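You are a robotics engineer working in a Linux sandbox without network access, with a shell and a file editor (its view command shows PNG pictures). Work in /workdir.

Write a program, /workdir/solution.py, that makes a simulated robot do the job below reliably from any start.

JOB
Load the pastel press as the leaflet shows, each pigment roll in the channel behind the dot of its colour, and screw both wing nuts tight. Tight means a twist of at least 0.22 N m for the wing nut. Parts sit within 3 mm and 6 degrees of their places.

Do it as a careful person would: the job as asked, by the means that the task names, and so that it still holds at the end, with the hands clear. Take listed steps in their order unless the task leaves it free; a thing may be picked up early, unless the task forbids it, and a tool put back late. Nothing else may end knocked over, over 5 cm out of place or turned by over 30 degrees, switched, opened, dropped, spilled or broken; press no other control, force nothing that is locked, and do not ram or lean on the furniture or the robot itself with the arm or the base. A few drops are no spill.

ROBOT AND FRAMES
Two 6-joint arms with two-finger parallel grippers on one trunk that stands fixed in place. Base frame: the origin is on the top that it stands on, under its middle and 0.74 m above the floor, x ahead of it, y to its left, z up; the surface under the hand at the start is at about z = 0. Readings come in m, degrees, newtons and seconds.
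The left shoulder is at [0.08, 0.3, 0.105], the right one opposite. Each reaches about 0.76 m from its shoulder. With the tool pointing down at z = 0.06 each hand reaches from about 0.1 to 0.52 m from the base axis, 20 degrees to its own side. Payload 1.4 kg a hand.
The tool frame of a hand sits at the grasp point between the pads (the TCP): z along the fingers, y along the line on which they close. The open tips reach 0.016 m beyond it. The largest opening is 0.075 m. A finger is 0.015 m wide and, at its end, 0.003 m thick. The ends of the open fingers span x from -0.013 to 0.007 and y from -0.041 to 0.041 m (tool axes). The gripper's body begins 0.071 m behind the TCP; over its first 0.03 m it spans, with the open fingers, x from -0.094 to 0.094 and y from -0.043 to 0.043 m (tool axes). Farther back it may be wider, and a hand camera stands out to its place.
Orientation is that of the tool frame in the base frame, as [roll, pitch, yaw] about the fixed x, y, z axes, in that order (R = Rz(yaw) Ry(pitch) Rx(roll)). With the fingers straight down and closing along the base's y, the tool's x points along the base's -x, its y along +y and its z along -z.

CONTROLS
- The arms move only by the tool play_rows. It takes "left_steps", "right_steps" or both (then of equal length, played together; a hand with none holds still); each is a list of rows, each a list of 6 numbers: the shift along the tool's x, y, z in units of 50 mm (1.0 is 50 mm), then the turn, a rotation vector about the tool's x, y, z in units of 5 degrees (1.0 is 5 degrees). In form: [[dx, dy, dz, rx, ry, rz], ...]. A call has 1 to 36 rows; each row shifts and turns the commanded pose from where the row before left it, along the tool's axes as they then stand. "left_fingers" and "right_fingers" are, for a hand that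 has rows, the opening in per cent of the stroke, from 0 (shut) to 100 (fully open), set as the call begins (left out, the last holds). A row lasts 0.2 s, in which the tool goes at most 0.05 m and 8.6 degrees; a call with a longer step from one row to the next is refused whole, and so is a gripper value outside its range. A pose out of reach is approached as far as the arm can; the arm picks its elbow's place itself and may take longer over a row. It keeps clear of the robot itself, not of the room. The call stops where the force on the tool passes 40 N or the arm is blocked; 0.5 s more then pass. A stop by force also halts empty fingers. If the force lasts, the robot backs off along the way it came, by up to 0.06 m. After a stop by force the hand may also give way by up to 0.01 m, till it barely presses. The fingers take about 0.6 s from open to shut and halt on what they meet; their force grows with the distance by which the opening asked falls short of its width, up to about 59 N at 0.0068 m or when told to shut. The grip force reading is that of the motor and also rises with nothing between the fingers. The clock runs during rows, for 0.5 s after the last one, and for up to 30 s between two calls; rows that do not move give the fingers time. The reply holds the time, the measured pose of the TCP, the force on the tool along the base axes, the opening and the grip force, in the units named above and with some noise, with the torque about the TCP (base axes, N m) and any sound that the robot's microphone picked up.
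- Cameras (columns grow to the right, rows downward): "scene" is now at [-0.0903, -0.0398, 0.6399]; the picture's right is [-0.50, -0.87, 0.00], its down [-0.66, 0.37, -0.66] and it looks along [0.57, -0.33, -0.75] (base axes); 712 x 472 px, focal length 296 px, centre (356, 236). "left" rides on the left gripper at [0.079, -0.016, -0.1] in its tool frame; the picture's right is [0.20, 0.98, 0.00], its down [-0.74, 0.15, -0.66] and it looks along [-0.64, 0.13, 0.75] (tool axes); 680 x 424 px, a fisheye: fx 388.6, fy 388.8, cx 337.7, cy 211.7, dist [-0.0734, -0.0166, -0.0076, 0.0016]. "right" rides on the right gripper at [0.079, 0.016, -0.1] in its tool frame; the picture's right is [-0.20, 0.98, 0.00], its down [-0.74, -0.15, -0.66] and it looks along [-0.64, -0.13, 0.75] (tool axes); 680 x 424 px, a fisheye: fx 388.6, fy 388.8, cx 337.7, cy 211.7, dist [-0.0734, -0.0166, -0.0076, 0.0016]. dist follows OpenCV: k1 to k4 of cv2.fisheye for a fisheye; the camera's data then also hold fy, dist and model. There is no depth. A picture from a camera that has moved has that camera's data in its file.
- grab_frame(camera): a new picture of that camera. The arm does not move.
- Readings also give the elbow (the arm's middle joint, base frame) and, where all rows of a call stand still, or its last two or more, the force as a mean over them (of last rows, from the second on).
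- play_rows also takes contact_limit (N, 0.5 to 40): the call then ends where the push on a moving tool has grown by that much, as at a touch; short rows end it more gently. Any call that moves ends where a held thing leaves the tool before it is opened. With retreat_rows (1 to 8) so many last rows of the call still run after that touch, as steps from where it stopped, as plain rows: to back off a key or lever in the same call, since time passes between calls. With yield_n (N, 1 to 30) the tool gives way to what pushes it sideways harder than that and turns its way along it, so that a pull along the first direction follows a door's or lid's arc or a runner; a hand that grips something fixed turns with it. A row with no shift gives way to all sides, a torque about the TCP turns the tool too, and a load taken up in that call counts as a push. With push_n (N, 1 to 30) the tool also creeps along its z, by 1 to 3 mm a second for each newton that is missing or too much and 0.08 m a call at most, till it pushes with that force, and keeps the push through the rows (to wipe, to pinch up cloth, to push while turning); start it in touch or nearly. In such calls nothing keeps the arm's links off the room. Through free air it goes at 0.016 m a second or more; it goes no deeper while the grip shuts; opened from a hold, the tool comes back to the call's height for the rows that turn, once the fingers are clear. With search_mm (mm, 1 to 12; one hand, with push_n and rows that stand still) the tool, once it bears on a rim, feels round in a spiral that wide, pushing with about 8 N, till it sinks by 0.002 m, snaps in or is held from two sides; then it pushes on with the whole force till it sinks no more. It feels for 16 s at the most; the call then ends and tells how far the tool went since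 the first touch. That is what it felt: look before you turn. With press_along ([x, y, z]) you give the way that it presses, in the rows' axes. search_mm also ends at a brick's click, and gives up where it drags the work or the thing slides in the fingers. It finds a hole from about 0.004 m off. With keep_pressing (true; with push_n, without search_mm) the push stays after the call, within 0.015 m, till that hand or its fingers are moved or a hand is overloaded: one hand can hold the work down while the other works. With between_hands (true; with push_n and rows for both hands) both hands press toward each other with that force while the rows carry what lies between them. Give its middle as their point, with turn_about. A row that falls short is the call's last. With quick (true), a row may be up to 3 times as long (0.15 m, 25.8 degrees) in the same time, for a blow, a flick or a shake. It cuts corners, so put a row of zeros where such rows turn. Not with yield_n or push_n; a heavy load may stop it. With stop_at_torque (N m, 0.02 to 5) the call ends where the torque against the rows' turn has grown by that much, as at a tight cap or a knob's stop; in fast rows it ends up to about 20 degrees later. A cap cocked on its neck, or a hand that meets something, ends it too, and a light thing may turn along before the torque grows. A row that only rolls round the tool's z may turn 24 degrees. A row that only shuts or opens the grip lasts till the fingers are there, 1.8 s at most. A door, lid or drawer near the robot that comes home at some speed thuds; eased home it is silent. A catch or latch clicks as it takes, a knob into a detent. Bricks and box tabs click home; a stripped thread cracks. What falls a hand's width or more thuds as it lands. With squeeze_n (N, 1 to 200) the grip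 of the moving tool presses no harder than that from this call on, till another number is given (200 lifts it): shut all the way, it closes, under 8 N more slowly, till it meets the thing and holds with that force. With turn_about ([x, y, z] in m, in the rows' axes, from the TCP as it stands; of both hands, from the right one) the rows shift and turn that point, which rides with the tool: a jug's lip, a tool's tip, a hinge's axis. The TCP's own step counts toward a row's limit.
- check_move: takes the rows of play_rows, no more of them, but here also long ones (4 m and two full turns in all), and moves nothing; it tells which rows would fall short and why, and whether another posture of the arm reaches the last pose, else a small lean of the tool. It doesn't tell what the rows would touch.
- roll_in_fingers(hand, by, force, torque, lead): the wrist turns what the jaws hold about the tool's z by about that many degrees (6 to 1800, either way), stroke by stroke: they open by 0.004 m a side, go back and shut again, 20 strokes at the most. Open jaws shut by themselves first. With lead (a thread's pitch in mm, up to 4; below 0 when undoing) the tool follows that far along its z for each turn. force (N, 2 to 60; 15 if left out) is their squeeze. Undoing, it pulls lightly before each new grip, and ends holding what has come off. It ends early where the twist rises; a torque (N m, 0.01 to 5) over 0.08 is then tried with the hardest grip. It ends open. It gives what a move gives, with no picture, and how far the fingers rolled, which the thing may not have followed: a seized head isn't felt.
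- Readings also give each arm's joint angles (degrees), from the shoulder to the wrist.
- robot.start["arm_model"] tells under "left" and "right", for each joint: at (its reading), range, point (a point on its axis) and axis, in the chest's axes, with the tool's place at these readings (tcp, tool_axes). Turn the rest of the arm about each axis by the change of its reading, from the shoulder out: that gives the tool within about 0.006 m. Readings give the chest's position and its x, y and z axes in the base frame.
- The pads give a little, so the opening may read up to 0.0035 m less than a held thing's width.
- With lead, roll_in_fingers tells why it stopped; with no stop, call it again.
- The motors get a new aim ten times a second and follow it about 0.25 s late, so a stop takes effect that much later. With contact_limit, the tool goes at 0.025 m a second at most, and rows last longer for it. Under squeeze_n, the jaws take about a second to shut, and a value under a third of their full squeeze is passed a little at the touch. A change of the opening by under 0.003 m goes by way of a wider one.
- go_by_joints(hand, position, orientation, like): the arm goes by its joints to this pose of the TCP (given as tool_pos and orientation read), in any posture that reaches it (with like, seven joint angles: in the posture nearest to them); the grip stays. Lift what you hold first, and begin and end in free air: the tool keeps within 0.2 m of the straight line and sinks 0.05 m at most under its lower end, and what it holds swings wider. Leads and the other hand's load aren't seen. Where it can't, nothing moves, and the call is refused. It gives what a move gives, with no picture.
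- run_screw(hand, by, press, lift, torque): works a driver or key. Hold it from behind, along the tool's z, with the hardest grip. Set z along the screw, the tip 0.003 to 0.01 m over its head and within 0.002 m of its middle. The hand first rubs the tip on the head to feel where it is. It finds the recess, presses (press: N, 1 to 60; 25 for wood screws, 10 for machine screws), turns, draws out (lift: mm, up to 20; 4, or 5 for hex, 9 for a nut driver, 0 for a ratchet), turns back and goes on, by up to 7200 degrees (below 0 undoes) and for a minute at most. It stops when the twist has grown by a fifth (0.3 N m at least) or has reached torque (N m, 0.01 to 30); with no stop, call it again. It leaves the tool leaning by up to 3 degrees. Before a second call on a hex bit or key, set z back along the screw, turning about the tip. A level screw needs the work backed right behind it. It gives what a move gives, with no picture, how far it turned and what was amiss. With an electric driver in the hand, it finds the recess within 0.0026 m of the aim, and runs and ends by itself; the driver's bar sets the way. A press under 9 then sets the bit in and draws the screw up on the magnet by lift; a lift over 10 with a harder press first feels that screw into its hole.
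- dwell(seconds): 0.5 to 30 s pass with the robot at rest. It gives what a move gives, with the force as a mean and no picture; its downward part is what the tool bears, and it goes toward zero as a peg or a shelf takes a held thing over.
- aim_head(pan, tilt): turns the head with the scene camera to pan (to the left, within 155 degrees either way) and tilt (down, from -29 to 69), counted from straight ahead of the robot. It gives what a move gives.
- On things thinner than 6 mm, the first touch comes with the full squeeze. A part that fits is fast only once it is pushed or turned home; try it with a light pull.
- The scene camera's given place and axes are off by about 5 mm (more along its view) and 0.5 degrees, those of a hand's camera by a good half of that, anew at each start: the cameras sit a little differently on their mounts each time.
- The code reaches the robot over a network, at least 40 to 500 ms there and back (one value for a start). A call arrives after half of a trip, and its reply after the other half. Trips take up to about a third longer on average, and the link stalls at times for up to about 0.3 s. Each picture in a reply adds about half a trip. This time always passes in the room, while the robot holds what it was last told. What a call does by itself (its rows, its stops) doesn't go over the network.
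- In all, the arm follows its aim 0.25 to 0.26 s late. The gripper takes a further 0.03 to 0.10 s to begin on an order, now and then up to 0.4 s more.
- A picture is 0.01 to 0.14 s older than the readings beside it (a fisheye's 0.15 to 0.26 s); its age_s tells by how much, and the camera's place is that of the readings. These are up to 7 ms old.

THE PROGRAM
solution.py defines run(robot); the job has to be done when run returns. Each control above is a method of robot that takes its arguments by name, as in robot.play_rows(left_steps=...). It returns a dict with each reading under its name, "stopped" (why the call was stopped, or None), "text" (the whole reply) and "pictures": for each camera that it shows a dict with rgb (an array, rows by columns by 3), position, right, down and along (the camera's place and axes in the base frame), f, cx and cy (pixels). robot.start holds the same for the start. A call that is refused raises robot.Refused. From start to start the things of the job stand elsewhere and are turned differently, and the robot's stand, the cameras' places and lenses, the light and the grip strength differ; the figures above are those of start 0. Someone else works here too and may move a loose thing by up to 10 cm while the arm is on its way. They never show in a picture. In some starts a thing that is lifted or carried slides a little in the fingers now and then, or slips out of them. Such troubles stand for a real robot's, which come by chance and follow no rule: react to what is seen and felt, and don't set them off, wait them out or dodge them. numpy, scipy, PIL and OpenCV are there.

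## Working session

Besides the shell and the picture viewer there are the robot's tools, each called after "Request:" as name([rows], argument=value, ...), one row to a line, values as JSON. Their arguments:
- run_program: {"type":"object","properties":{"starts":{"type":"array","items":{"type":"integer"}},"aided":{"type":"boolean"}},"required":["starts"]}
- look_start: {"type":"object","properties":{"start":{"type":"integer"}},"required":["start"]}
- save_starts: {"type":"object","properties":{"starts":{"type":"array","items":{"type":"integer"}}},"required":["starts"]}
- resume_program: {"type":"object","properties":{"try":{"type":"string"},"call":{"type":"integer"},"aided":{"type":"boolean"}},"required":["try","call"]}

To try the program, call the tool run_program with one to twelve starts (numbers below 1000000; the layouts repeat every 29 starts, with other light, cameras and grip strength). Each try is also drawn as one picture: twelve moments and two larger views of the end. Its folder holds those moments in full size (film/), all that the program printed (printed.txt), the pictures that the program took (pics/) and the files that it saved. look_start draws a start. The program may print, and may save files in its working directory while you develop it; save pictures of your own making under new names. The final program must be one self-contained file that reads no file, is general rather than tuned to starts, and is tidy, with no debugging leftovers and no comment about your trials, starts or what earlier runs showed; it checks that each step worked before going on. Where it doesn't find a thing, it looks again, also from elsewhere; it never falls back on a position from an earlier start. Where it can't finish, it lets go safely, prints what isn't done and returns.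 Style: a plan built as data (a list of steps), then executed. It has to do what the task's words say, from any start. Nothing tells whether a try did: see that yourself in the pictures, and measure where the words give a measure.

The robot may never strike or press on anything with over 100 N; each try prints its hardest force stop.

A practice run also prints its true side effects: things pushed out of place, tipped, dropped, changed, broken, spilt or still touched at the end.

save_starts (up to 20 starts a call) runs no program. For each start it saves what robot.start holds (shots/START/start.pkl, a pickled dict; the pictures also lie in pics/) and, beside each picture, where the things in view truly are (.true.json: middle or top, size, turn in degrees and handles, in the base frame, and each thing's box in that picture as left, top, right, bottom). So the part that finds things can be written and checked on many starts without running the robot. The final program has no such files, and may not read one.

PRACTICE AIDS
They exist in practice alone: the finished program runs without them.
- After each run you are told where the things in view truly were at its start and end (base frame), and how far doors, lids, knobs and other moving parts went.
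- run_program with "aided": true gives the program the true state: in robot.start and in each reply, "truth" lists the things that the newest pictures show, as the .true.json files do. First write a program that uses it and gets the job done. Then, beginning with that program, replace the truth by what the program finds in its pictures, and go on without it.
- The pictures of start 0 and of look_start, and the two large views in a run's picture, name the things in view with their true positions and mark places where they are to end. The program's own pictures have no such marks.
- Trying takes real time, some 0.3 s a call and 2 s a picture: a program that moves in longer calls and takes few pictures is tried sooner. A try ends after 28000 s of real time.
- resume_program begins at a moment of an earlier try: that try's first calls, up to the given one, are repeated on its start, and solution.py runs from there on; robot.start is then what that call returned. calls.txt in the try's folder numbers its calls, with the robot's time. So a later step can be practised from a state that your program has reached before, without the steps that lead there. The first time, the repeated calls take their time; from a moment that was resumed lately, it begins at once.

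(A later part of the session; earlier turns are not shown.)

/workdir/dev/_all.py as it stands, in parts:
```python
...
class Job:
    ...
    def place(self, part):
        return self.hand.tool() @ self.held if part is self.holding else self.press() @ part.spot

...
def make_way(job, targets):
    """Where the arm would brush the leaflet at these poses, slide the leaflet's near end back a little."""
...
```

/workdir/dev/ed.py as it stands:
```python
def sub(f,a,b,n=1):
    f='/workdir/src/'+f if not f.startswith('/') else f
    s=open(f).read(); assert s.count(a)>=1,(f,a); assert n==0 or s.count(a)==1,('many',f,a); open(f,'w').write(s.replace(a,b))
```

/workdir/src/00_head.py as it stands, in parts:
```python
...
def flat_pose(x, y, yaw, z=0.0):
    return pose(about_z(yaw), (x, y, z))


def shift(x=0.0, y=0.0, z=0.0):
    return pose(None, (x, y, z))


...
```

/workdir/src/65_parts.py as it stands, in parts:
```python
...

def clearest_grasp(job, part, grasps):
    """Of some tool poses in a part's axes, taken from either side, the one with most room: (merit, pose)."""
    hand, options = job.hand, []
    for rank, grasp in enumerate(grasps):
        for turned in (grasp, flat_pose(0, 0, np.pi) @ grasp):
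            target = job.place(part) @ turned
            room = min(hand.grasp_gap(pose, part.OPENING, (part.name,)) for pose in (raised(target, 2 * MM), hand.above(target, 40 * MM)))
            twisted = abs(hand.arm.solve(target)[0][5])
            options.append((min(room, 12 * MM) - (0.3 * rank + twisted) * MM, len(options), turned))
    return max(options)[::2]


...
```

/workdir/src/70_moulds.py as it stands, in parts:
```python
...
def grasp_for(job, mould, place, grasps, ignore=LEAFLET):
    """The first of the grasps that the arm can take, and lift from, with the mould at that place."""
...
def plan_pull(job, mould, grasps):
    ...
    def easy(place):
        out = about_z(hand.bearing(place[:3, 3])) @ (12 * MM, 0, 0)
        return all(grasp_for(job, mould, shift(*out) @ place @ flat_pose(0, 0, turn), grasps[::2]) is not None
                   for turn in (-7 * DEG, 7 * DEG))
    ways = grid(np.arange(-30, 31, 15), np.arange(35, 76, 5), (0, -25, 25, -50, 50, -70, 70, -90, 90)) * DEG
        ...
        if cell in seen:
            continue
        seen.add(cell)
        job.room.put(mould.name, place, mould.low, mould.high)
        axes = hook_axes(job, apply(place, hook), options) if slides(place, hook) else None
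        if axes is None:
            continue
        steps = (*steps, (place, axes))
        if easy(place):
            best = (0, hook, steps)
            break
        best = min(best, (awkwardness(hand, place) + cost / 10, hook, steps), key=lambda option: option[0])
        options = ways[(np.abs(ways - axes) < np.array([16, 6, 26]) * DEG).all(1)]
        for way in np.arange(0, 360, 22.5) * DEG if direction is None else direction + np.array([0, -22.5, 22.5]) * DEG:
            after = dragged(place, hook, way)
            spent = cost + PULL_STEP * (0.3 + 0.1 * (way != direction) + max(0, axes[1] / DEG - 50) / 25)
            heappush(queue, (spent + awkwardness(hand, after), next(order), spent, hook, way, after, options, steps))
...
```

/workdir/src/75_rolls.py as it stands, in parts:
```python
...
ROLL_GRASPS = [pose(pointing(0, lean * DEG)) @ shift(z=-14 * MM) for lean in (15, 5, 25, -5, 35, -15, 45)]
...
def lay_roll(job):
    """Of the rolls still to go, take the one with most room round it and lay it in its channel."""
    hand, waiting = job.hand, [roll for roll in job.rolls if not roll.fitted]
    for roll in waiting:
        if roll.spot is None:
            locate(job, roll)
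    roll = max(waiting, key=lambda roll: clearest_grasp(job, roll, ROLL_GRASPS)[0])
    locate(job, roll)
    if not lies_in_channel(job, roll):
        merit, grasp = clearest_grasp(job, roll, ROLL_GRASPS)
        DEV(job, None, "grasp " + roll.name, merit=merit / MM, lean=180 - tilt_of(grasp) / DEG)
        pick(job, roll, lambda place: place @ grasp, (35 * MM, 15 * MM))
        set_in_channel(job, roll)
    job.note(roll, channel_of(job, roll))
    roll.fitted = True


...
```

```bash
cd /workdir; cat src/35_scene.py src/37_parts.py src/40_calibration.py; cat dev/dv.py dev/pulls.py dev/ed.py dev/dbg.py
```

```text
# ------------------------------------------------------------------- the board and the leaflet

def grid(xs, ys, zs):
    return np.stack(np.meshgrid(xs, ys, zs), -1).reshape(-1, 3).astype(float)


def board_outline(eye):
    """The work board with the bed and the tray on it, in the press's axes."""
    outline = Outline()
    outline.rim(eye, -380, 380, -150, 150, BOARD_TOP / MM, 12, which="far", inside=(0, -0.3, -1))
    outline.rim(eye, -380, 380, -150, 150, BOARD_TOP / MM / 2, 12, which="near", inside=(0, -0.3, -1))
    outline.rim(eye, -95, 95, -52, 40, BED_TOP / MM, 12, inside=(0, -1, 0))
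    outline.rim(eye, *TRAY, 17, 12, inside=(0, 1, 0.5))
    return outline


def on_leaflet(x, up):
    """Points of the leaflet's slanting sheet in mm, `up` from its foot."""
    x, up = np.broadcast_arrays(x, up)
    return np.stack([x, up * np.cos(SHEET_SLANT), up * np.sin(SHEET_SLANT)], -1).reshape(-1, 3)


def leaflet_outline(eye):
    outline, corners = Outline(), on_leaflet([-210, 210, 210, -210], [0, 0, SHEET_HEIGHT, SHEET_HEIGHT])
    for a, b in zip(corners, np.roll(corners, -1, 0)):
        outline.line(a, b, 8, inside=(1, 0, -0.5))
    return outline


def sample_at(view, image, points, places):
    """An image's values at a thing's points (mm) for many places (x, y, yaw), and which of them show."""
    c, s, (x, y, z) = np.cos(places[:, 2:]), np.sin(places[:, 2:]), points.T * MM
    pixels = view.project(np.stack([places[:, :1] + c * x - s * y, places[:, 1:2] + s * x + c * y, z + 0 * c], -1))
    return view.sample(pixels, image), view.shows(pixels)


def distinct(rows, apart, count):
    """The first few rows that differ from each other by more than `apart` somewhere."""
    found = []
    while len(rows) and len(found) < count:
        found.append(rows[0])
        rows = rows[(np.abs(rows - rows[0]) > apart).any(1)]
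    return np.array(found)


def best_places(merit, count, step=(0.04, 0.04, 10 * DEG), low=(0, -0.7, 0), high=(0.9, 0.7, 2 * np.pi)):
    """The places on the table (x, y, yaw) of the highest merit: a coarse grid, then closing in."""
    random, step = np.random.default_rng(0), np.array(step)
    places = grid(*map(np.arange, low, high, step))
    for scatter in (0.5, 0.25, 0.12, 0.06):
        merits = np.concatenate([merit(part) for part in np.array_split(places, 1 + len(places) // 2000)])
        best = distinct(places[np.argsort(-merits)], scatter * step, 100)
        places = np.vstack([best, np.repeat(best, 15, 0) + scatter * step * random.normal(size=(15 * len(best), 3))])
    return [flat_pose(*place) for place in distinct(places[np.argsort(-merit(places))], step, count)]


def log_colours(view, blur):
    return np.moveaxis(np.log(cv2.GaussianBlur(view.rgb.astype(np.float32), (0, 0), blur) + 4), 2, 0)


def find_board(view):
    """The press's place, from the tints of table, board, bed and tray."""
    red, green, blue = log_colours(view, 1.5)
    tints, along = np.dstack([blue - red, green - red]), np.linspace(-340, 340, 9)
    patches = [(grid(along, (-180, 180), 0), (0, 0)), (grid((-410, 410), (-120, -40, 40, 120), 0), (0, 0)),
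               (grid(along, (-122, 122), 10), (0.28, 0.1)), (grid((-355, -250, -160), (-50, 50), 10), (0.28, 0.1)),
               (grid((-65, -20, 20, 65), (-20, 15), 23), (0.44, 0.31)), (grid((185, 233, 288, 335), (15, 55), 18), (-0.19, -0.16))]
    points = np.vstack([patch for patch, _ in patches])
    expected = np.vstack([np.tile(tint, (len(patch), 1)) for patch, tint in patches])

    def merit(places):
        found, shows = sample_at(view, tints, points, places)
        off = found - expected
        off -= (off * shows[..., None]).sum(1, keepdims=True) / (shows.sum(1)[:, None, None] + 1e-9)
        return (shows * (np.maximum(0, 1 - np.linalg.norm(off, axis=2) / 0.2) - 0.35)).mean(1)
    places = [place @ flat_pose(0, 0, turn) for place in best_places(merit, 2) for turn in (0, np.pi)]
    return best_fit(fit_edges(view, board_outline, place, spread([15, 15, 5], [0.5, 0.5, 2])) for place in places)


def find_leaflet(view):
    """The leaflet's place, as a white sheet that is lighter than what lies round it."""
    red, _, blue = log_colours(view, 0.7)
    light = cv2.morphologyEx(blue + np.minimum(blue - red, 0), cv2.MORPH_CLOSE, np.ones((9, 9), np.uint8))
    across, up = np.linspace(-185, 185, 8), np.linspace(25, SHEET_HEIGHT - 25, 6)
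    inner, outer = (np.vstack([on_leaflet(across, -way), on_leaflet(across, SHEET_HEIGHT + way),
                               on_leaflet(-210 - way, up), on_leaflet(210 + way, up)]) for way in (-22, 22))
    white = np.percentile(light[~view.hidden], 99)

    def merit(places):
        (a, a_shows), (b, b_shows) = (sample_at(view, light, points, places) for points in (inner, outer))
        return (a_shows * (np.clip((a - white) / 0.5 + 0.7, -0.5, 0.3) + b_shows * np.clip((a - b) / 0.25 - 0.4, -0.6, 0.6))).mean(1)
    level = best_fit(search_edges(view, leaflet_outline, place, spread([20, 20, 5], [1.5, 1, 4]), 300, 2)
                     for place in best_places(merit, 6))
    tilted = search_edges(view, leaflet_outline, levelled(level.place), spread([12, 12, 10], [4, 2, 2]), 3000, 8)
    return tilted if tilted.share > level.share + 0.1 else level


def hide_balls(view, spheres):
    mask = view.hidden.astype(np.uint8)
    for x, y, z, radius in moved_balls(inverse(view.pose), spheres):
        if z > 2 * radius:
            size = view.focal[0] * (radius + 4 * MM) * np.linalg.norm((x, y, z)) / z ** 2
            cv2.circle(mask, tuple(np.rint(view.pixels((x, y, z))).astype(int)), int(size) + 1, 1, -1)
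    view.hidden = mask > 0


# --------------------------------------------------------------------------------------- parts

def colour_masks(view, press):
    """Which pixels have the colour of which part, with the grey board taken as neutral."""
    red, green, blue = log_colours(view, 1.0)
    ratios = np.dstack([red - green, green - blue, blue])
    board = view.project(apply(press, grid(np.arange(-360, 361, 20), np.arange(-140, 141, 20), 10) * MM))
    board = board[view.shows(board)]
    grey = np.median(view.sample(board, ratios), 0) if len(board) > 30 else np.array([0, 0, 5.1])
    red, yellow, light = np.moveaxis(ratios - np.clip(grey, (-0.15, -0.15, 4.7), (0.15, 0.15, 5.3)), 2, 0)
    white = (light > 0.2) & (yellow < 0.15) & (light > np.percentile(light[~view.hidden], 99.7) - 0.16)
    return {"red": red > 0.55, "blue": (yellow < -0.3) & (red < -0.2), "yellow": (yellow > 0.7) & (light + yellow > -0.9),
            "brass": (yellow > 0.36) & (red < 0.6 * yellow), "white": white, "ground": (light > -0.25) & ~white,
            "steel": (np.abs(red - 0.03) < 0.09) & (np.abs(yellow - 0.04) < 0.11) & (light < -0.18) & (light > -1.1)}


def patches(view, mask, height, area):
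    """The middles, at that height, of the patches of a mask that are about as large as `area`."""
    mask = cv2.morphologyEx((mask & ~view.hidden).astype(np.uint8), cv2.MORPH_CLOSE, np.ones((5, 5), np.uint8))
    _, _, stats, centres = cv2.connectedComponentsWithStats(mask)
    points = view.on_plane(centres[1:], height)
    ranges = np.linalg.norm(points - view.pose[:3, 3], axis=1)
    sizes = stats[1:, cv2.CC_STAT_AREA] * (ranges / view.focal[0]) ** 2 / area
    return points[(ranges < 0.42) & (sizes > 0.3) & (sizes < 2.2)]


def tips_down(lean, clearance):
    """A leaning tool astride the origin, with its fingertips `clearance` above it."""
    R = pointing(0, lean)
    return pose(R, (-(R @ (0, 0, 11 * MM))[0], 0, clearance - (FINGER[:3] * MM @ R[2]).min()))


class Part:
    """A loose part of the press: its look, its box in mm, and its place in the press's axes."""

    def __init__(self, name, shape, colour, low, high, mass):
        self.name, self.shape, self.colour, self.mass = name, shape, colour, mass
        self.low, self.high = np.array(low, float), np.array(high, float)
        self.middle = (self.low + self.high) / 2 * MM
        self.spot, self.fitted = None, False

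    def search(self, view, masks):
        """The fits of this part wherever the view shows something like it."""
        fits = [search_edges(view, self.shape, place, doubt, 600, 3) for place, doubt in self.guesses(view, masks)]
        fits = [fit_edges(view, self.shape, levelled(fit.place), self.LYING, fit.place, (3, 2, 2)) for fit in fits]
        return [fit for fit in fits if self.shows_in(fit) and self.coloured(view, masks, fit.place)]

    def coloured(self, view, masks, place):
        """Whether the view has the part's colour at enough of the points that must have it."""
        pixels = view.project(apply(place, self.core))
        return view.sample(pixels, masks[self.colour].astype(np.float32))[view.shows(pixels)].sum() >= 4

    def shows_in(self, fit, hemmed_in=False):
        """Whether a fit is good enough; less is asked where fingers or a mould cover much of the part."""
        return fit.share > (0.3 if hemmed_in else self.LEAST_SHARE) and fit.count > self.LEAST_COUNT

    def balls(self):
        radius = (self.high - self.low).min() / 2
        corners = zip(self.low + radius, self.high - radius)
        centres = grid(*(np.linspace(a, b, 1 + int(np.ceil((b - a) / (2 * radius)))) for a, b in corners))
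        return np.column_stack([centres, np.full(len(centres), radius)]) * MM


class Mould(Part):
    LYING, HELD = spread([8, 8, 4], [3, 2.5, 5]), spread([2.5, 1, 2.5], [2, 3, 1])
    LEAST_SHARE, LEAST_COUNT = 0.5, 50
    WIDTH, OPENING, SQUEEZE = 57.8 * MM, OPEN, 200

    def __init__(self, name, shape, colour, height, seat, mass):
        super().__init__(name, shape, colour, (-83, -29, 0), (83, 29, height / MM), mass)
        self.height, self.seat = height, seat
        self.hooks = grid((-STUD_X, STUD_X), 0, height)
        self.core = grid((-58, -52, 52, 58), (-18, 0, 18), height / MM) * MM

    def guesses(self, view, masks):
        """Where the view shows an oblong of the mould's colour with board or table round it."""
        image = cv2.GaussianBlur(np.dstack([masks[self.colour], masks["ground"]]).astype(np.float32), (0, 0), 1.5)
        along, across, top = (-70, -52, -17, 17, 52, 70), (-14, 14), self.height / MM + 7
        inner, outer = (np.vstack([grid(along, (-29 - way, 29 + way), top), grid((-83 - way, 83 + way), across, top)])
                        for way in (-9, 11))

        def merit(places):
            (a, a_shows), (b, b_shows) = (sample_at(view, image, points, places) for points in (inner, outer))
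            return (a_shows * (a[..., 0] - 0.5 + b_shows * a[..., 0] * (b[..., 1] - b[..., 0]))).mean(1)
        middle = view.on_plane(view.centre - (0, 90), top * MM)[:2]
        places = best_places(merit, 3, (0.016, 0.016, 7.5 * DEG), (*middle - 0.3, 0), (*middle + 0.3, np.pi))
        good = merit(np.array([(*place[:2, 3], yaw_of(place)) for place in places])) > 0.4
        return [(raised(place, 7 * MM), spread([6, 6, 4], [4, 3, 3])) for place, ok in zip(places, good) if ok]


class Roll(Part):
    LYING, HELD = spread([5, 5, 6], [6, 0.01, 10]), spread([2.5, 0.3, 2.5], [2, 0.01, 2])
    LEAST_SHARE, LEAST_COUNT = 0.55, 15
    WIDTH, OPENING, SQUEEZE = 44.4 * MM, 58 * MM, 10

    def __init__(self, colour):
        super().__init__(colour + " roll", partial(roll_outline, colour), colour, (-8, -22.5, -8), (8, 22.5, 8), 0.015)
        self.core = grid(0, (-17, -8, 0, 8, 17), 0) * MM

    def guesses(self, view, masks):
        points = patches(view, masks[self.colour], 24 * MM, 2 * ROLL_RADIUS * ROLL_LENGTH)
        return [(flat_pose(*point[:2], yaw, point[2]), spread([4, 4, 7], [4, 0.01, 15]))
                for point in points for yaw in np.arange(4) * np.pi / 4]


class Nut(Part):
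    LYING, HELD = spread([5, 5, 4], [1, 1, 10]), spread([1.5, 0.3, 1.5], [1, 2, 2])
    LEAST_SHARE, LEAST_COUNT = 0.65, 20
    WIDTH, OPENING, SQUEEZE = 16.5 * MM, 40 * MM, 200

    def __init__(self, name):
        super().__init__(name, nut_outline, "brass", (-20.5, -9, 0), (20.5, 9, 25), 0.02)
        self.core = np.vstack([grid((-15, 15), 0, (14, 19)), grid((-7, 7), 0, 7)]) * MM

    def guesses(self, view, masks):
        points = patches(view, masks[self.colour], 20 * MM, 500 * MM ** 2)
        return [(flat_pose(*point[:2], yaw, BOARD_TOP), spread([4, 4, 3], [1, 1, 15]))
                for point in points for yaw in np.arange(4) * np.pi / 4]


# --------------------------------------------------------------------------------- calibration

class Calibration:
    """What lies between an arm's readings and the truth: a Kalman filter fed by views of the press.

    Each joint has an offset, a slope, a flex under weight, some play and a part that wanders as the
    arm moves. The camera's seat on the hand and the place of the press are estimated with them.
    """

    OFFSET, SLOPE, FLEX, PLAY, WANDER, SEAT = (slice(i, i + 6) for i in range(0, 36, 6))
    PRESS = slice(36, 39)
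    WANDERING = np.array([0.07, 0.12, 0.12, 0.15, 0.12, 0.12]) * DEG

    def __init__(self, arm, mount, press, q):
        self.arm, self.mount, self.first_press = arm, mount, press
        self.q, self.way = q, np.zeros(6)
        self.home, self.home_torques = q, arm.weight_torques(q)
        self.state = np.zeros(39)
        self.state[self.PLAY] = -np.array([0.17, 0.05, 0.05, 0.05, 0.05, 0.05]) * DEG
        self.doubt = np.diag(np.concatenate([
            np.array([1.0, 2, 2, 2.5, 2.5, 2.5]) * DEG, np.full(6, 0.3 * DEG), np.full(6, 0.4 * DEG),
            np.full(6, 0.06 * DEG), self.WANDERING, np.full(3, 3 * MM), np.full(3, 0.25 * DEG),
            [10 * MM, 10 * MM, 1.5 * DEG]]) ** 2)

    def follow(self, q):
        """Take note of a new reading of the joints."""
        moved = q - self.q
        kept = np.exp(-(np.linalg.norm(moved) + 0.2 * DEG) / (40 * DEG))
        self.state[self.WANDER] *= kept
        self.doubt[self.WANDER] *= kept
        self.doubt[:, self.WANDER] *= kept
        self.shake(np.sqrt(1 - kept ** 2))
        self.q, self.way = q, np.clip(self.way + moved / (0.15 * DEG), -1, 1)

    def shake(self, amount):
        self.doubt[self.WANDER, self.WANDER] += np.diag((amount * self.WANDERING) ** 2)

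    def _terms(self, q, way):
        return np.stack([np.ones(6), q - self.home, self.arm.weight_torques(q) - self.home_torques, way, np.ones(6)])

    def error(self, q, way):
        """True joint angles minus read ones."""
        return (self._terms(q, way) * self.state[:30].reshape(5, 6)).sum(0)

    def tool(self):
        return self.arm.tool(self.q + self.error(self.q, self.way))

    def seat(self):
        return twist(self.state[self.SEAT]) @ self.mount

    def camera(self):
        return self.tool() @ self.seat()

    def press(self):
        return self.first_press @ flat_pose(*self.state[self.PRESS])

    def _slopes(self, place):
        """How a thing at `place` seems to move, in its own axes, with each part of the state."""
        tool, points, axes = self.arm.chain(self.q + self.error(self.q, self.way))
        R, p = place[:3, :3], place[:3, 3]

        def turns(about, at):
            return np.vstack([R.T @ np.cross(about, p - at).T, R.T @ about.T])
        joints = turns(axes, points)
        shifts = np.vstack([R.T @ tool[:3, :3], np.zeros((3, 3))])
        return np.hstack([-joints * term for term in self._terms(self.q, self.way)]
                         + [-shifts, -turns(tool[:3, :3].T, tool[:3, 3]), np.eye(6)[:, [0, 1, 5]]])

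    def press_doubt(self):
        slopes = self._slopes(self.press())
        return slopes @ self.doubt @ slopes.T

    def _update(self, slopes, miss, noise, before):
        gain = self.doubt @ slopes.T @ np.linalg.inv(slopes @ self.doubt @ slopes.T + noise)
        self.state = before + gain @ (miss + slopes @ (self.state - before))
        return gain

    def see_press(self, in_camera, noise):
        before = self.state.copy()
        for _ in range(3):
            slopes = self._slopes(self.press())
            gain = self._update(slopes, untwist(inverse(self.press()) @ self.camera() @ in_camera), noise, before)
        self.doubt = self.doubt - gain @ slopes @ self.doubt
        self.doubt = (self.doubt + self.doubt.T) / 2

    def see_fingers(self, in_camera, noise):
        slopes = -np.eye(39)[self.SEAT]
        gain = self._update(slopes, untwist(self.seat() @ in_camera), noise, self.state.copy())
        self.doubt = self.doubt - gain @ slopes @ self.doubt


"""dev helpers"""
import sys,glob,pickle,json,os
sys.path.insert(0,'/workdir/dev')
from crop import crop,tile
def source(): return ''.join(open(f).read() for f in sorted(glob.glob('/workdir/src/*.py')))
exec(compile(source(),'/workdir/dev/_all.py','exec'))
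open('/workdir/dev/_all.py','w').write(source())
def DEV(*a,**k): pass
np.set_printoptions(suppress=True,linewidth=200,precision=2)
def draw(view,items,k=2,margin=15,gamma=.7,full=False,text=None):
    im=cv2.resize((255*(view.rgb[...,::-1]/255.)**gamma).astype(np.uint8),None,fx=k,fy=k,interpolation=cv2.INTER_CUBIC); A=[]
    for (shape,place),col in zip(items,[(255,0,255),(0,255,0),(0,128,255),(255,255,0)]*5):
        _,uv,_,_=seen_edges(view,shape,place); A.append(uv)
        for u in uv: cv2.circle(im,tuple(((u+.5)*k).astype(int)),1,col,-1)
    uv=np.vstack(A) if A else []
    if not full and len(uv):
        lo=(np.clip(uv.min(0)-margin,0,[view.width,view.height])*k).astype(int); hi=(np.clip(uv.max(0)+margin,0,[view.width,view.height])*k).astype(int)
        im=im[lo[1]:hi[1],lo[0]:hi[0]].copy()
    if text: cv2.putText(im,text,(3,13),0,0.45,(0,255,255),1)
    return im
def start_of(s): return pickle.load(open(f'/workdir/shots/{s}/start.pkl','rb'))
def truth_of(s):
    T={}
    for c in ['scene','left','right']:
        for t in json.load(open(f'/workdir/shots/{s}/pics/000_{c}.true.json'))['things']: T[(t['name'],tuple(t['centre']))]=t
    return list(T.values())
def six(T): u=untwist(T); return np.r_[u[:3]/MM,u[3:]/DEG]
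from lab import *
def mock(s):
    st=start_of(s); T=truth_of(s); b=[t for t in T if t['name']=='press work board']
    b=b[0] if b else dict(centre=[.45,-.257,.011],yaw=135)
    class R: start=st; n=0; truth={}
    job=Job(R); press=flat_pose(*b['centre'][:2],b['yaw']*DEG); job.hand=Hand(R,'left' if press[1,3]>0 else 'right',job.room,press)
    k=0
    for t in T:
        P=flat_pose(*t['centre'][:2],t['yaw']*DEG,t['centre'][2])
        if t['name']=='leaflet': job.leaflet=job.first_leaflet=inverse(press)@flat_pose(*t['centre'][:2],t['yaw']*DEG)@shift(0,-.0965)
        for p in job.parts:
            if NAMES[p.name]==t['name'] and p.spot is None: p.spot=inverse(press)@P@shift(*-p.middle); break
    job.furnish(); return job
if __name__=='__main__':
  dv.DEV=lambda *a,**k:None
  ims=[]
  for s in eval(sys.argv[1]):
    job=mock(s); hand=job.hand; foot=hand.arm.foot; im=np.full((380,380,3),255,np.uint8); k=620; c=apply(job.press(),(-.15,0,0))
    def px(p): return (int(190-(p[1]-c[1])*k),int(190-(p[0]-c[0])*k))
    def box(P,a,b,col,w=1): cv2.polylines(im,[np.array([px(p) for p in apply(P,[(-a,-b,0),(a,-b,0),(a,b,0),(-a,b,0)])])],True,col,w,cv2.LINE_AA)
    for r in (.5,.6,.7): cv2.circle(im,px(foot),int(r*k),(200,200,200),1)
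    box(job.press(),.38,.15,(0,0,0)); box(job.press()@shift(0,-.006),.111,.061,(0,0,0)); line=f'{s:2d}'
    for m,col in ((job.lower,(0,160,0)),(job.upper,(160,0,160))):
        t0=time.time(); G=mould_grasps(job,m); box(job.place(m),.083,.029,col,2); line+=f' | {m.name[:5]} {len(G)} grasps:'
        for n in range(4):
            g=grasp_for(job,m,job.place(m),G)
            if g is not None: line+=f" grasp lean {np.arccos(-g[2,2])/DEG:.0f} sheet {hand.gap(facing_out(hand,job.place(m))@g,OPEN,[x for x in job.room.boxes if x not in LEAFLET])/MM:.0f}"; break
            try: hook,st=plan_pull(job,m,G); axes=st[0][1]; place=st[-1][0]; poses=[hook_pose(hand,apply(p,hook),a) for p,a in st]
            except Trouble as e: line+=' '+str(e); break
            line+=f' pull {len(poses)-1}cm {(axes/DEG).round().astype(int)} sheet {min(hand.gap(p,0,[x for x in job.room.boxes if x not in LEAFLET]) for p in poses)/MM:.0f}'; job.note(m,place); box(place,.083,.029,col); cv2.polylines(im,[np.array([px(apply(p,HOOK)) for p in poses])],False,(0,0,255),1,cv2.LINE_AA)
        line+=f' ({time.time()-t0:.0f}s)'; job.note(m,raised(job.press(),m.seat))
    print(line,flush=True); cv2.putText(im,str(s),(5,20),0,.7,(0,0,0),2); ims.append(im)
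  cv2.imwrite(sys.argv[2],tile(ims,1900))
def sub(f,a,b,n=1):
    f='/workdir/src/'+f if not f.startswith('/') else f
    s=open(f).read(); assert s.count(a)>=1,(f,a); assert n==0 or s.count(a)==1,('many',f,a); open(f,'w').write(s.replace(a,b))
import sys,glob,cv2,numpy as np
sys.path.insert(0,'/workdir/dev')
from crop import tile
# dbg.py glob scale [x0 y0 x1 y1 in original px]
fs=sum([sorted(glob.glob(g)) for g in sys.argv[1].split(',')],[]); k=float(sys.argv[2]); L=[]
for f in fs:
    im=cv2.imread(f); s=im.shape[1]/680
    if len(sys.argv)>3: x0,y0,x1,y1=[int(float(a)*s) for a in sys.argv[3:7]]; im=im[y0:y1,x0:x1]
    im=cv2.resize(im,None,fx=k/s,fy=k/s,interpolation=cv2.INTER_AREA if k<s else cv2.INTER_CUBIC); cv2.putText(im,f.split('start')[-1].replace('/dbg','').replace('/pics','')[:-4],(3,im.shape[0]-5),0,.45,(0,255,255),1); L.append(im)
cv2.imwrite('/workdir/v/a.png',tile(L,1900))
```

```bash
cd /workdir; python3 - <<'E'
import sys; sys.path.insert(0,'dev')
from ed import sub
sub('70_moulds.py','''        return all(grasp_for(job, mould, shift(*out) @ place @ flat_pose(0, 0, turn), grasps[::2]) is not None
                   for turn in (-7 * DEG, 7 * DEG))''','''        near_by = [shift(*out) @ place @ flat_pose(0, 0, turn) for turn in (-7 * DEG, 7 * DEG)]
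        return all(grasp_for(job, mould, other, grasps[::2]) is not None for other in (*near_by, place))''')
sub('70_moulds.py','''        if easy(place):''','''        if len(steps) > 1 and easy(place):''')
E
(python3 dev/pulls.py '[10,23,26,16,19,25,28,9]' v/a.png) 2>&1
```

```text
10 | lower 27 grasps: pull 18cm [ 0 50  0] sheet 21 grasp lean 35 sheet 19 (0s) | upper 27 grasps: pull 7cm [ 0 35  0] sheet 11 grasp lean 30 sheet 11 (0s)
23 | lower 27 grasps: pull 10cm [ 0 40  0] sheet 50 grasp lean 35 sheet 49 (0s) | upper 27 grasps: grasp lean 25 sheet 44 (0s)
26 | lower 27 grasps: pull 23cm [  0  55 -50] sheet 13 grasp lean 30 sheet 13 (0s) | upper 27 grasps: pull 5cm [ 0 35  0] sheet 9 grasp lean 35 sheet 9 (0s)
16 | lower 25 grasps: the lower mould is out of the arm's reach (0s) | upper 25 grasps: pull 13cm [-15  45   0] sheet 191 grasp lean 40 sheet 226 (0s)
19 | lower 25 grasps: pull 5cm [ 0 40  0] sheet 268 grasp lean 40 sheet 268 (0s) | upper 25 grasps: pull 12cm [ 0 50  0] sheet 32 grasp lean 40 sheet 9 (0s)
25 | lower 25 grasps: pull 5cm [ 0 40  0] sheet 297 grasp lean 45 sheet 270 (0s) | upper 25 grasps: pull 19cm [  0  50 -25] sheet 80 grasp lean 40 sheet 182 (1s)
28 | lower 25 grasps: grasp lean 40 sheet 272 (0s) | upper 25 grasps: pull 13cm [15 45  0] sheet 95 grasp lean 40 sheet 61 (0s)
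 9 | lower 14 grasps: pull 3cm [ 0 35  0] sheet 317 grasp lean 35 sheet 277 (0s) | upper 14 grasps: pull 35cm [  0  50 -50] sheet 73 grasp lean 40 sheet 65 (1s)
```

View /workdir/v/a.png

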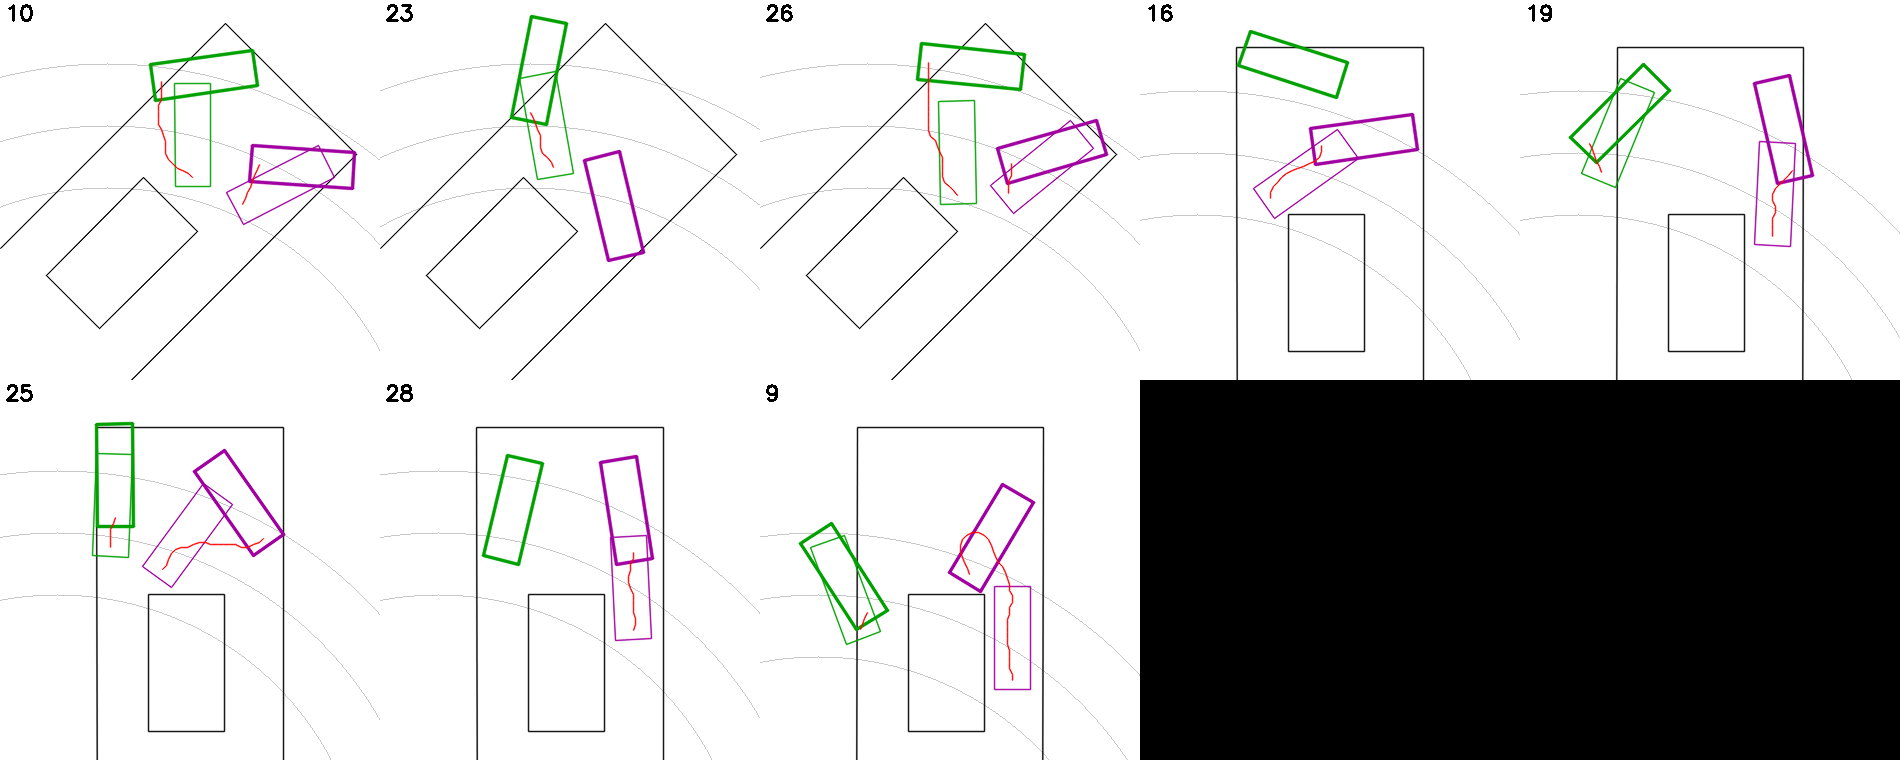

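```bash
cd /workdir; nproc; free -g | head -2; cat /tmp/p.py; cat solution.py; ls runs | tail -5
```

```text
2
               total        used        free      shared  buff/cache   available
Mem:               3           0           3           0           0           3
import sys; sys.path.insert(0,'/workdir/dev')
from lab import *
from pulls import mock
dv.DEV=lambda *a,**k:None
for s in range(29):
    job=mock(s); line=f'{s:2d}'
    for m in (job.lower,job.upper): job.note(m,raised(job.press(),m.seat))
    for r in job.rolls:
        if r.spot is not None: m,g=clearest_grasp(job,r,ROLL_GRASPS); line+=f' {r.colour[0]}{m/MM:.0f}/{180-tilt_of(g)/DEG:.0f}'
    far=int(np.sign(np.cos(yaw_of(job.press()) - job.hand.bearing(job.press()[:3, 3]))))
    for k,(nut,end) in enumerate([(job.nuts[0],far),(job.nuts[1],-far),(job.nuts[0],far)]):
        R=turning_ranges(job,nut,end,(NUT_SEAT+2*MM,STUD_TOP+10*MM)); b=job.hand.bearing(on_stud(job,end,0,0)[:3,3])
        line+=' | '+' '.join(f'{l/DEG:.0f}:{(lo-b)/DEG:.0f}..{(hi-b)/DEG:.0f}'+(f'({clearest_grasp(job,nut,[tips_down(l,2*MM)])[0]/MM:.0f})' if k<2 and nut.spot is not None else '') for l,lo,hi in R[:2])
        job.note(nut,on_stud(job,end,0,NUT_SEAT))
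    print(line,flush=True)
import sys; sys.path.insert(0,'/workdir/dev')
from lab import *
@guarded
def run(robot): steps(robot)
023_start117
023_start124
023_start138
024_start117
025_start124
```

```bash
cd /workdir; python3 - <<'E'
import sys; sys.path.insert(0,'dev')
from ed import sub
sub('65_parts.py','''def clearest_grasp(job, part, grasps):
    """Of some tool poses in a part's axes, taken from either side, the one with most room: (merit, pose)."""
    hand, options = job.hand, []''','''def clearest_grasp(job, part, grasps, ignore=()):
    """Of some tool poses in a part's axes, taken from either side, the one with most room: (merit, pose)."""
    hand, options, ignore = job.hand, [], (part.name, *ignore)''')
sub('65_parts.py','''part.OPENING, (part.name,)) for pose in (raised''','''part.OPENING, ignore) for pose in (raised''')
sub('75_rolls.py','''        merit, grasp = clearest_grasp(job, roll, ROLL_GRASPS)
''','''        merit, grasp = clearest_grasp(job, roll, ROLL_GRASPS)
        free_merit, free_grasp = clearest_grasp(job, roll, ROLL_GRASPS, LEAFLET)
        if merit < min(0, free_merit - 3 * MM) and make_way(job, [job.place(roll) @ free_grasp]):
            merit, grasp = clearest_grasp(job, roll, ROLL_GRASPS)
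''')
E
python3 /tmp/p.py
```

```text
 0 r11/15 y11/15 b11/15 | 40:-65..65(7) 35:-60..60(11) | 30:-85..85(12) 25:-90..90(12) | 35:-60..60 30:-55..55
 1 r11/15 y11/15 b10/15 | 30:-80..80(10) 25:-85..85(10) | 30:-90..90(10) 25:-90..90(11) | 30:-80..80 25:-85..85
 2 r11/15 y11/15 b10/15 | 30:-80..80(12) 25:-85..85(12) | 30:-90..90(10) 25:-90..90(11) | 30:-80..80 25:-85..85
 3 r11/15 y11/15 b11/15 | 30:-80..80(11) 25:-80..80(11) | 30:-90..90(10) 25:-90..90(10) | 30:-80..80 25:-80..80
 4 r11/15 y11/15 b10/15 | 30:-80..80(10) 25:-85..85(10) | 30:-90..90(10) 25:-90..90(11) | 30:-80..80 25:-85..85
 5 r11/15 y11/15 b10/15 | 40:-80..40(11) 30:-80..30(11) | 30:-90..90(11) 25:-90..90(11) | 30:-80..30 35:-80..35
 6 r11/15 y11/15 b11/15 | 30:-80..80(11) 25:-80..80(11) | 30:-90..90(11) 25:-90..90(11) | 30:-80..80 25:-80..80
 7 r11/15 y11/15 b10/15 | 30:-80..80(10) 25:-85..85(10) | 30:-90..90(10) 25:-90..90(11) | 30:-80..80 25:-85..85
 8 r11/15 y11/15 b10/15 | 30:-80..80(10) 25:-85..85(10) | 30:-90..90(10) 25:-90..90(11) | 30:-80..80 25:-85..85
 9 r11/15 y11/15 b11/15 | 40:-25..25(12) 45:-35..5(11) | 30:-75..75(11) 35:-75..75(11) | 50:-45..-5 60:-55..-10
10 r11/15 y11/15 b11/15 | 30:-80..80(11) 25:-80..80(11) | 30:-90..90(10) 25:-90..90(10) | 30:-80..80 25:-80..80
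11 r11/15 y11/15 b11/15 | 40:-25..25(11) 45:-35..5(11) | 30:-75..75(11) 35:-75..75(11) | 50:-45..-5 60:-55..-10
12 r11/5 y11/15 b11/15 | 30:-80..80(11) 25:-80..80(11) | 30:-90..90(11) 25:-90..90(11) | 30:-80..80 25:-80..80
13 r10/35 y11/15 b11/15 | 40:-65..65(11) 35:-60..60(11) | 30:-90..90(11) 25:-90..90(11) | 35:-60..60 30:-55..55
14 r11/15 y11/15 b11/15 | 40:-65..45(11) 35:-60..40(11) | 30:-85..85(10) 25:-90..90(10) | 35:-60..40 30:-55..35
15 r-20/15 y11/15 b-6/45 | 50:-10..5(-2) 60:-5..15(-28) | 25:-90..75(10) 30:-85..70(10) | 50:-10..5 60:-5..15
16 r11/15 y11/15 b11/15 | 40:-70..70(11) 35:-65..65(11) | 30:-90..90(12) 25:-90..90(12) | 35:-65..65 30:-60..60
17 r11/15 y11/15 b10/15 | 25:-85..45(10) 30:-80..45(10) | 30:-90..90(12) 25:-90..90(12) | 25:-85..45 30:-80..45
18 r11/15 y11/15 b11/15 | 40:-65..65(11) 35:-60..60(11) | 30:-85..85(10) 25:-90..90(10) | 35:-60..60 30:-55..55
19 r11/15 y11/15 b11/15 | 40:-70..70(11) 35:-65..65(11) | 30:-90..90(11) 25:-90..90(11) | 35:-65..65 30:-60..60
20 r11/15 y11/15 b11/15 | 20:-80..80(11) 25:-80..75(11) | 30:-90..90(10) 25:-90..90(10) | 20:-80..80 25:-80..75
21 r11/15 y11/15 b10/15 | 30:-80..80(10) 25:-85..85(10) | 30:-90..90(10) 25:-90..90(11) | 30:-80..80 25:-85..85
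22 r11/15 y11/15 b10/15 | 40:-65..20(10) 35:-55..10(10) | 30:-90..90(10) 25:-90..90(11) | 35:-55..10 40:-20..20
23 r11/15 y11/15 b10/15 | 30:-80..80(10) 25:-85..85(10) | 30:-90..90(12) 25:-90..90(12) | 30:-80..80 25:-85..85
24 r11/15 y11/15 b11/15 | 40:-25..25(12) 45:-35..5(11) | 30:-75..75(11) 35:-75..75(11) | 50:-45..-5 60:-55..-10
25 r11/15 y11/15 b11/15 | 40:-70..70(11) 35:-65..65(11) | 30:-90..90(11) 25:-90..90(12) | 35:-65..65 30:-60..60
26 r11/15 y11/15 b11/15 | 30:-80..80(11) 25:-80..80(11) | 30:-90..90(10) 25:-90..90(10) | 30:-80..80 25:-80..80
27 r11/15 y11/15 b11/15 | 40:-65..65(11) 35:-60..60(11) | 30:-85..85(10) 25:-90..90(10) | 35:-60..60 30:-55..55
28 r11/15 y11/15 b11/15 | 40:-70..70(11) 30:-60..65(11) | 30:-90..90(11) 25:-90..90(11) | 30:-60..65 35:-65..65
```

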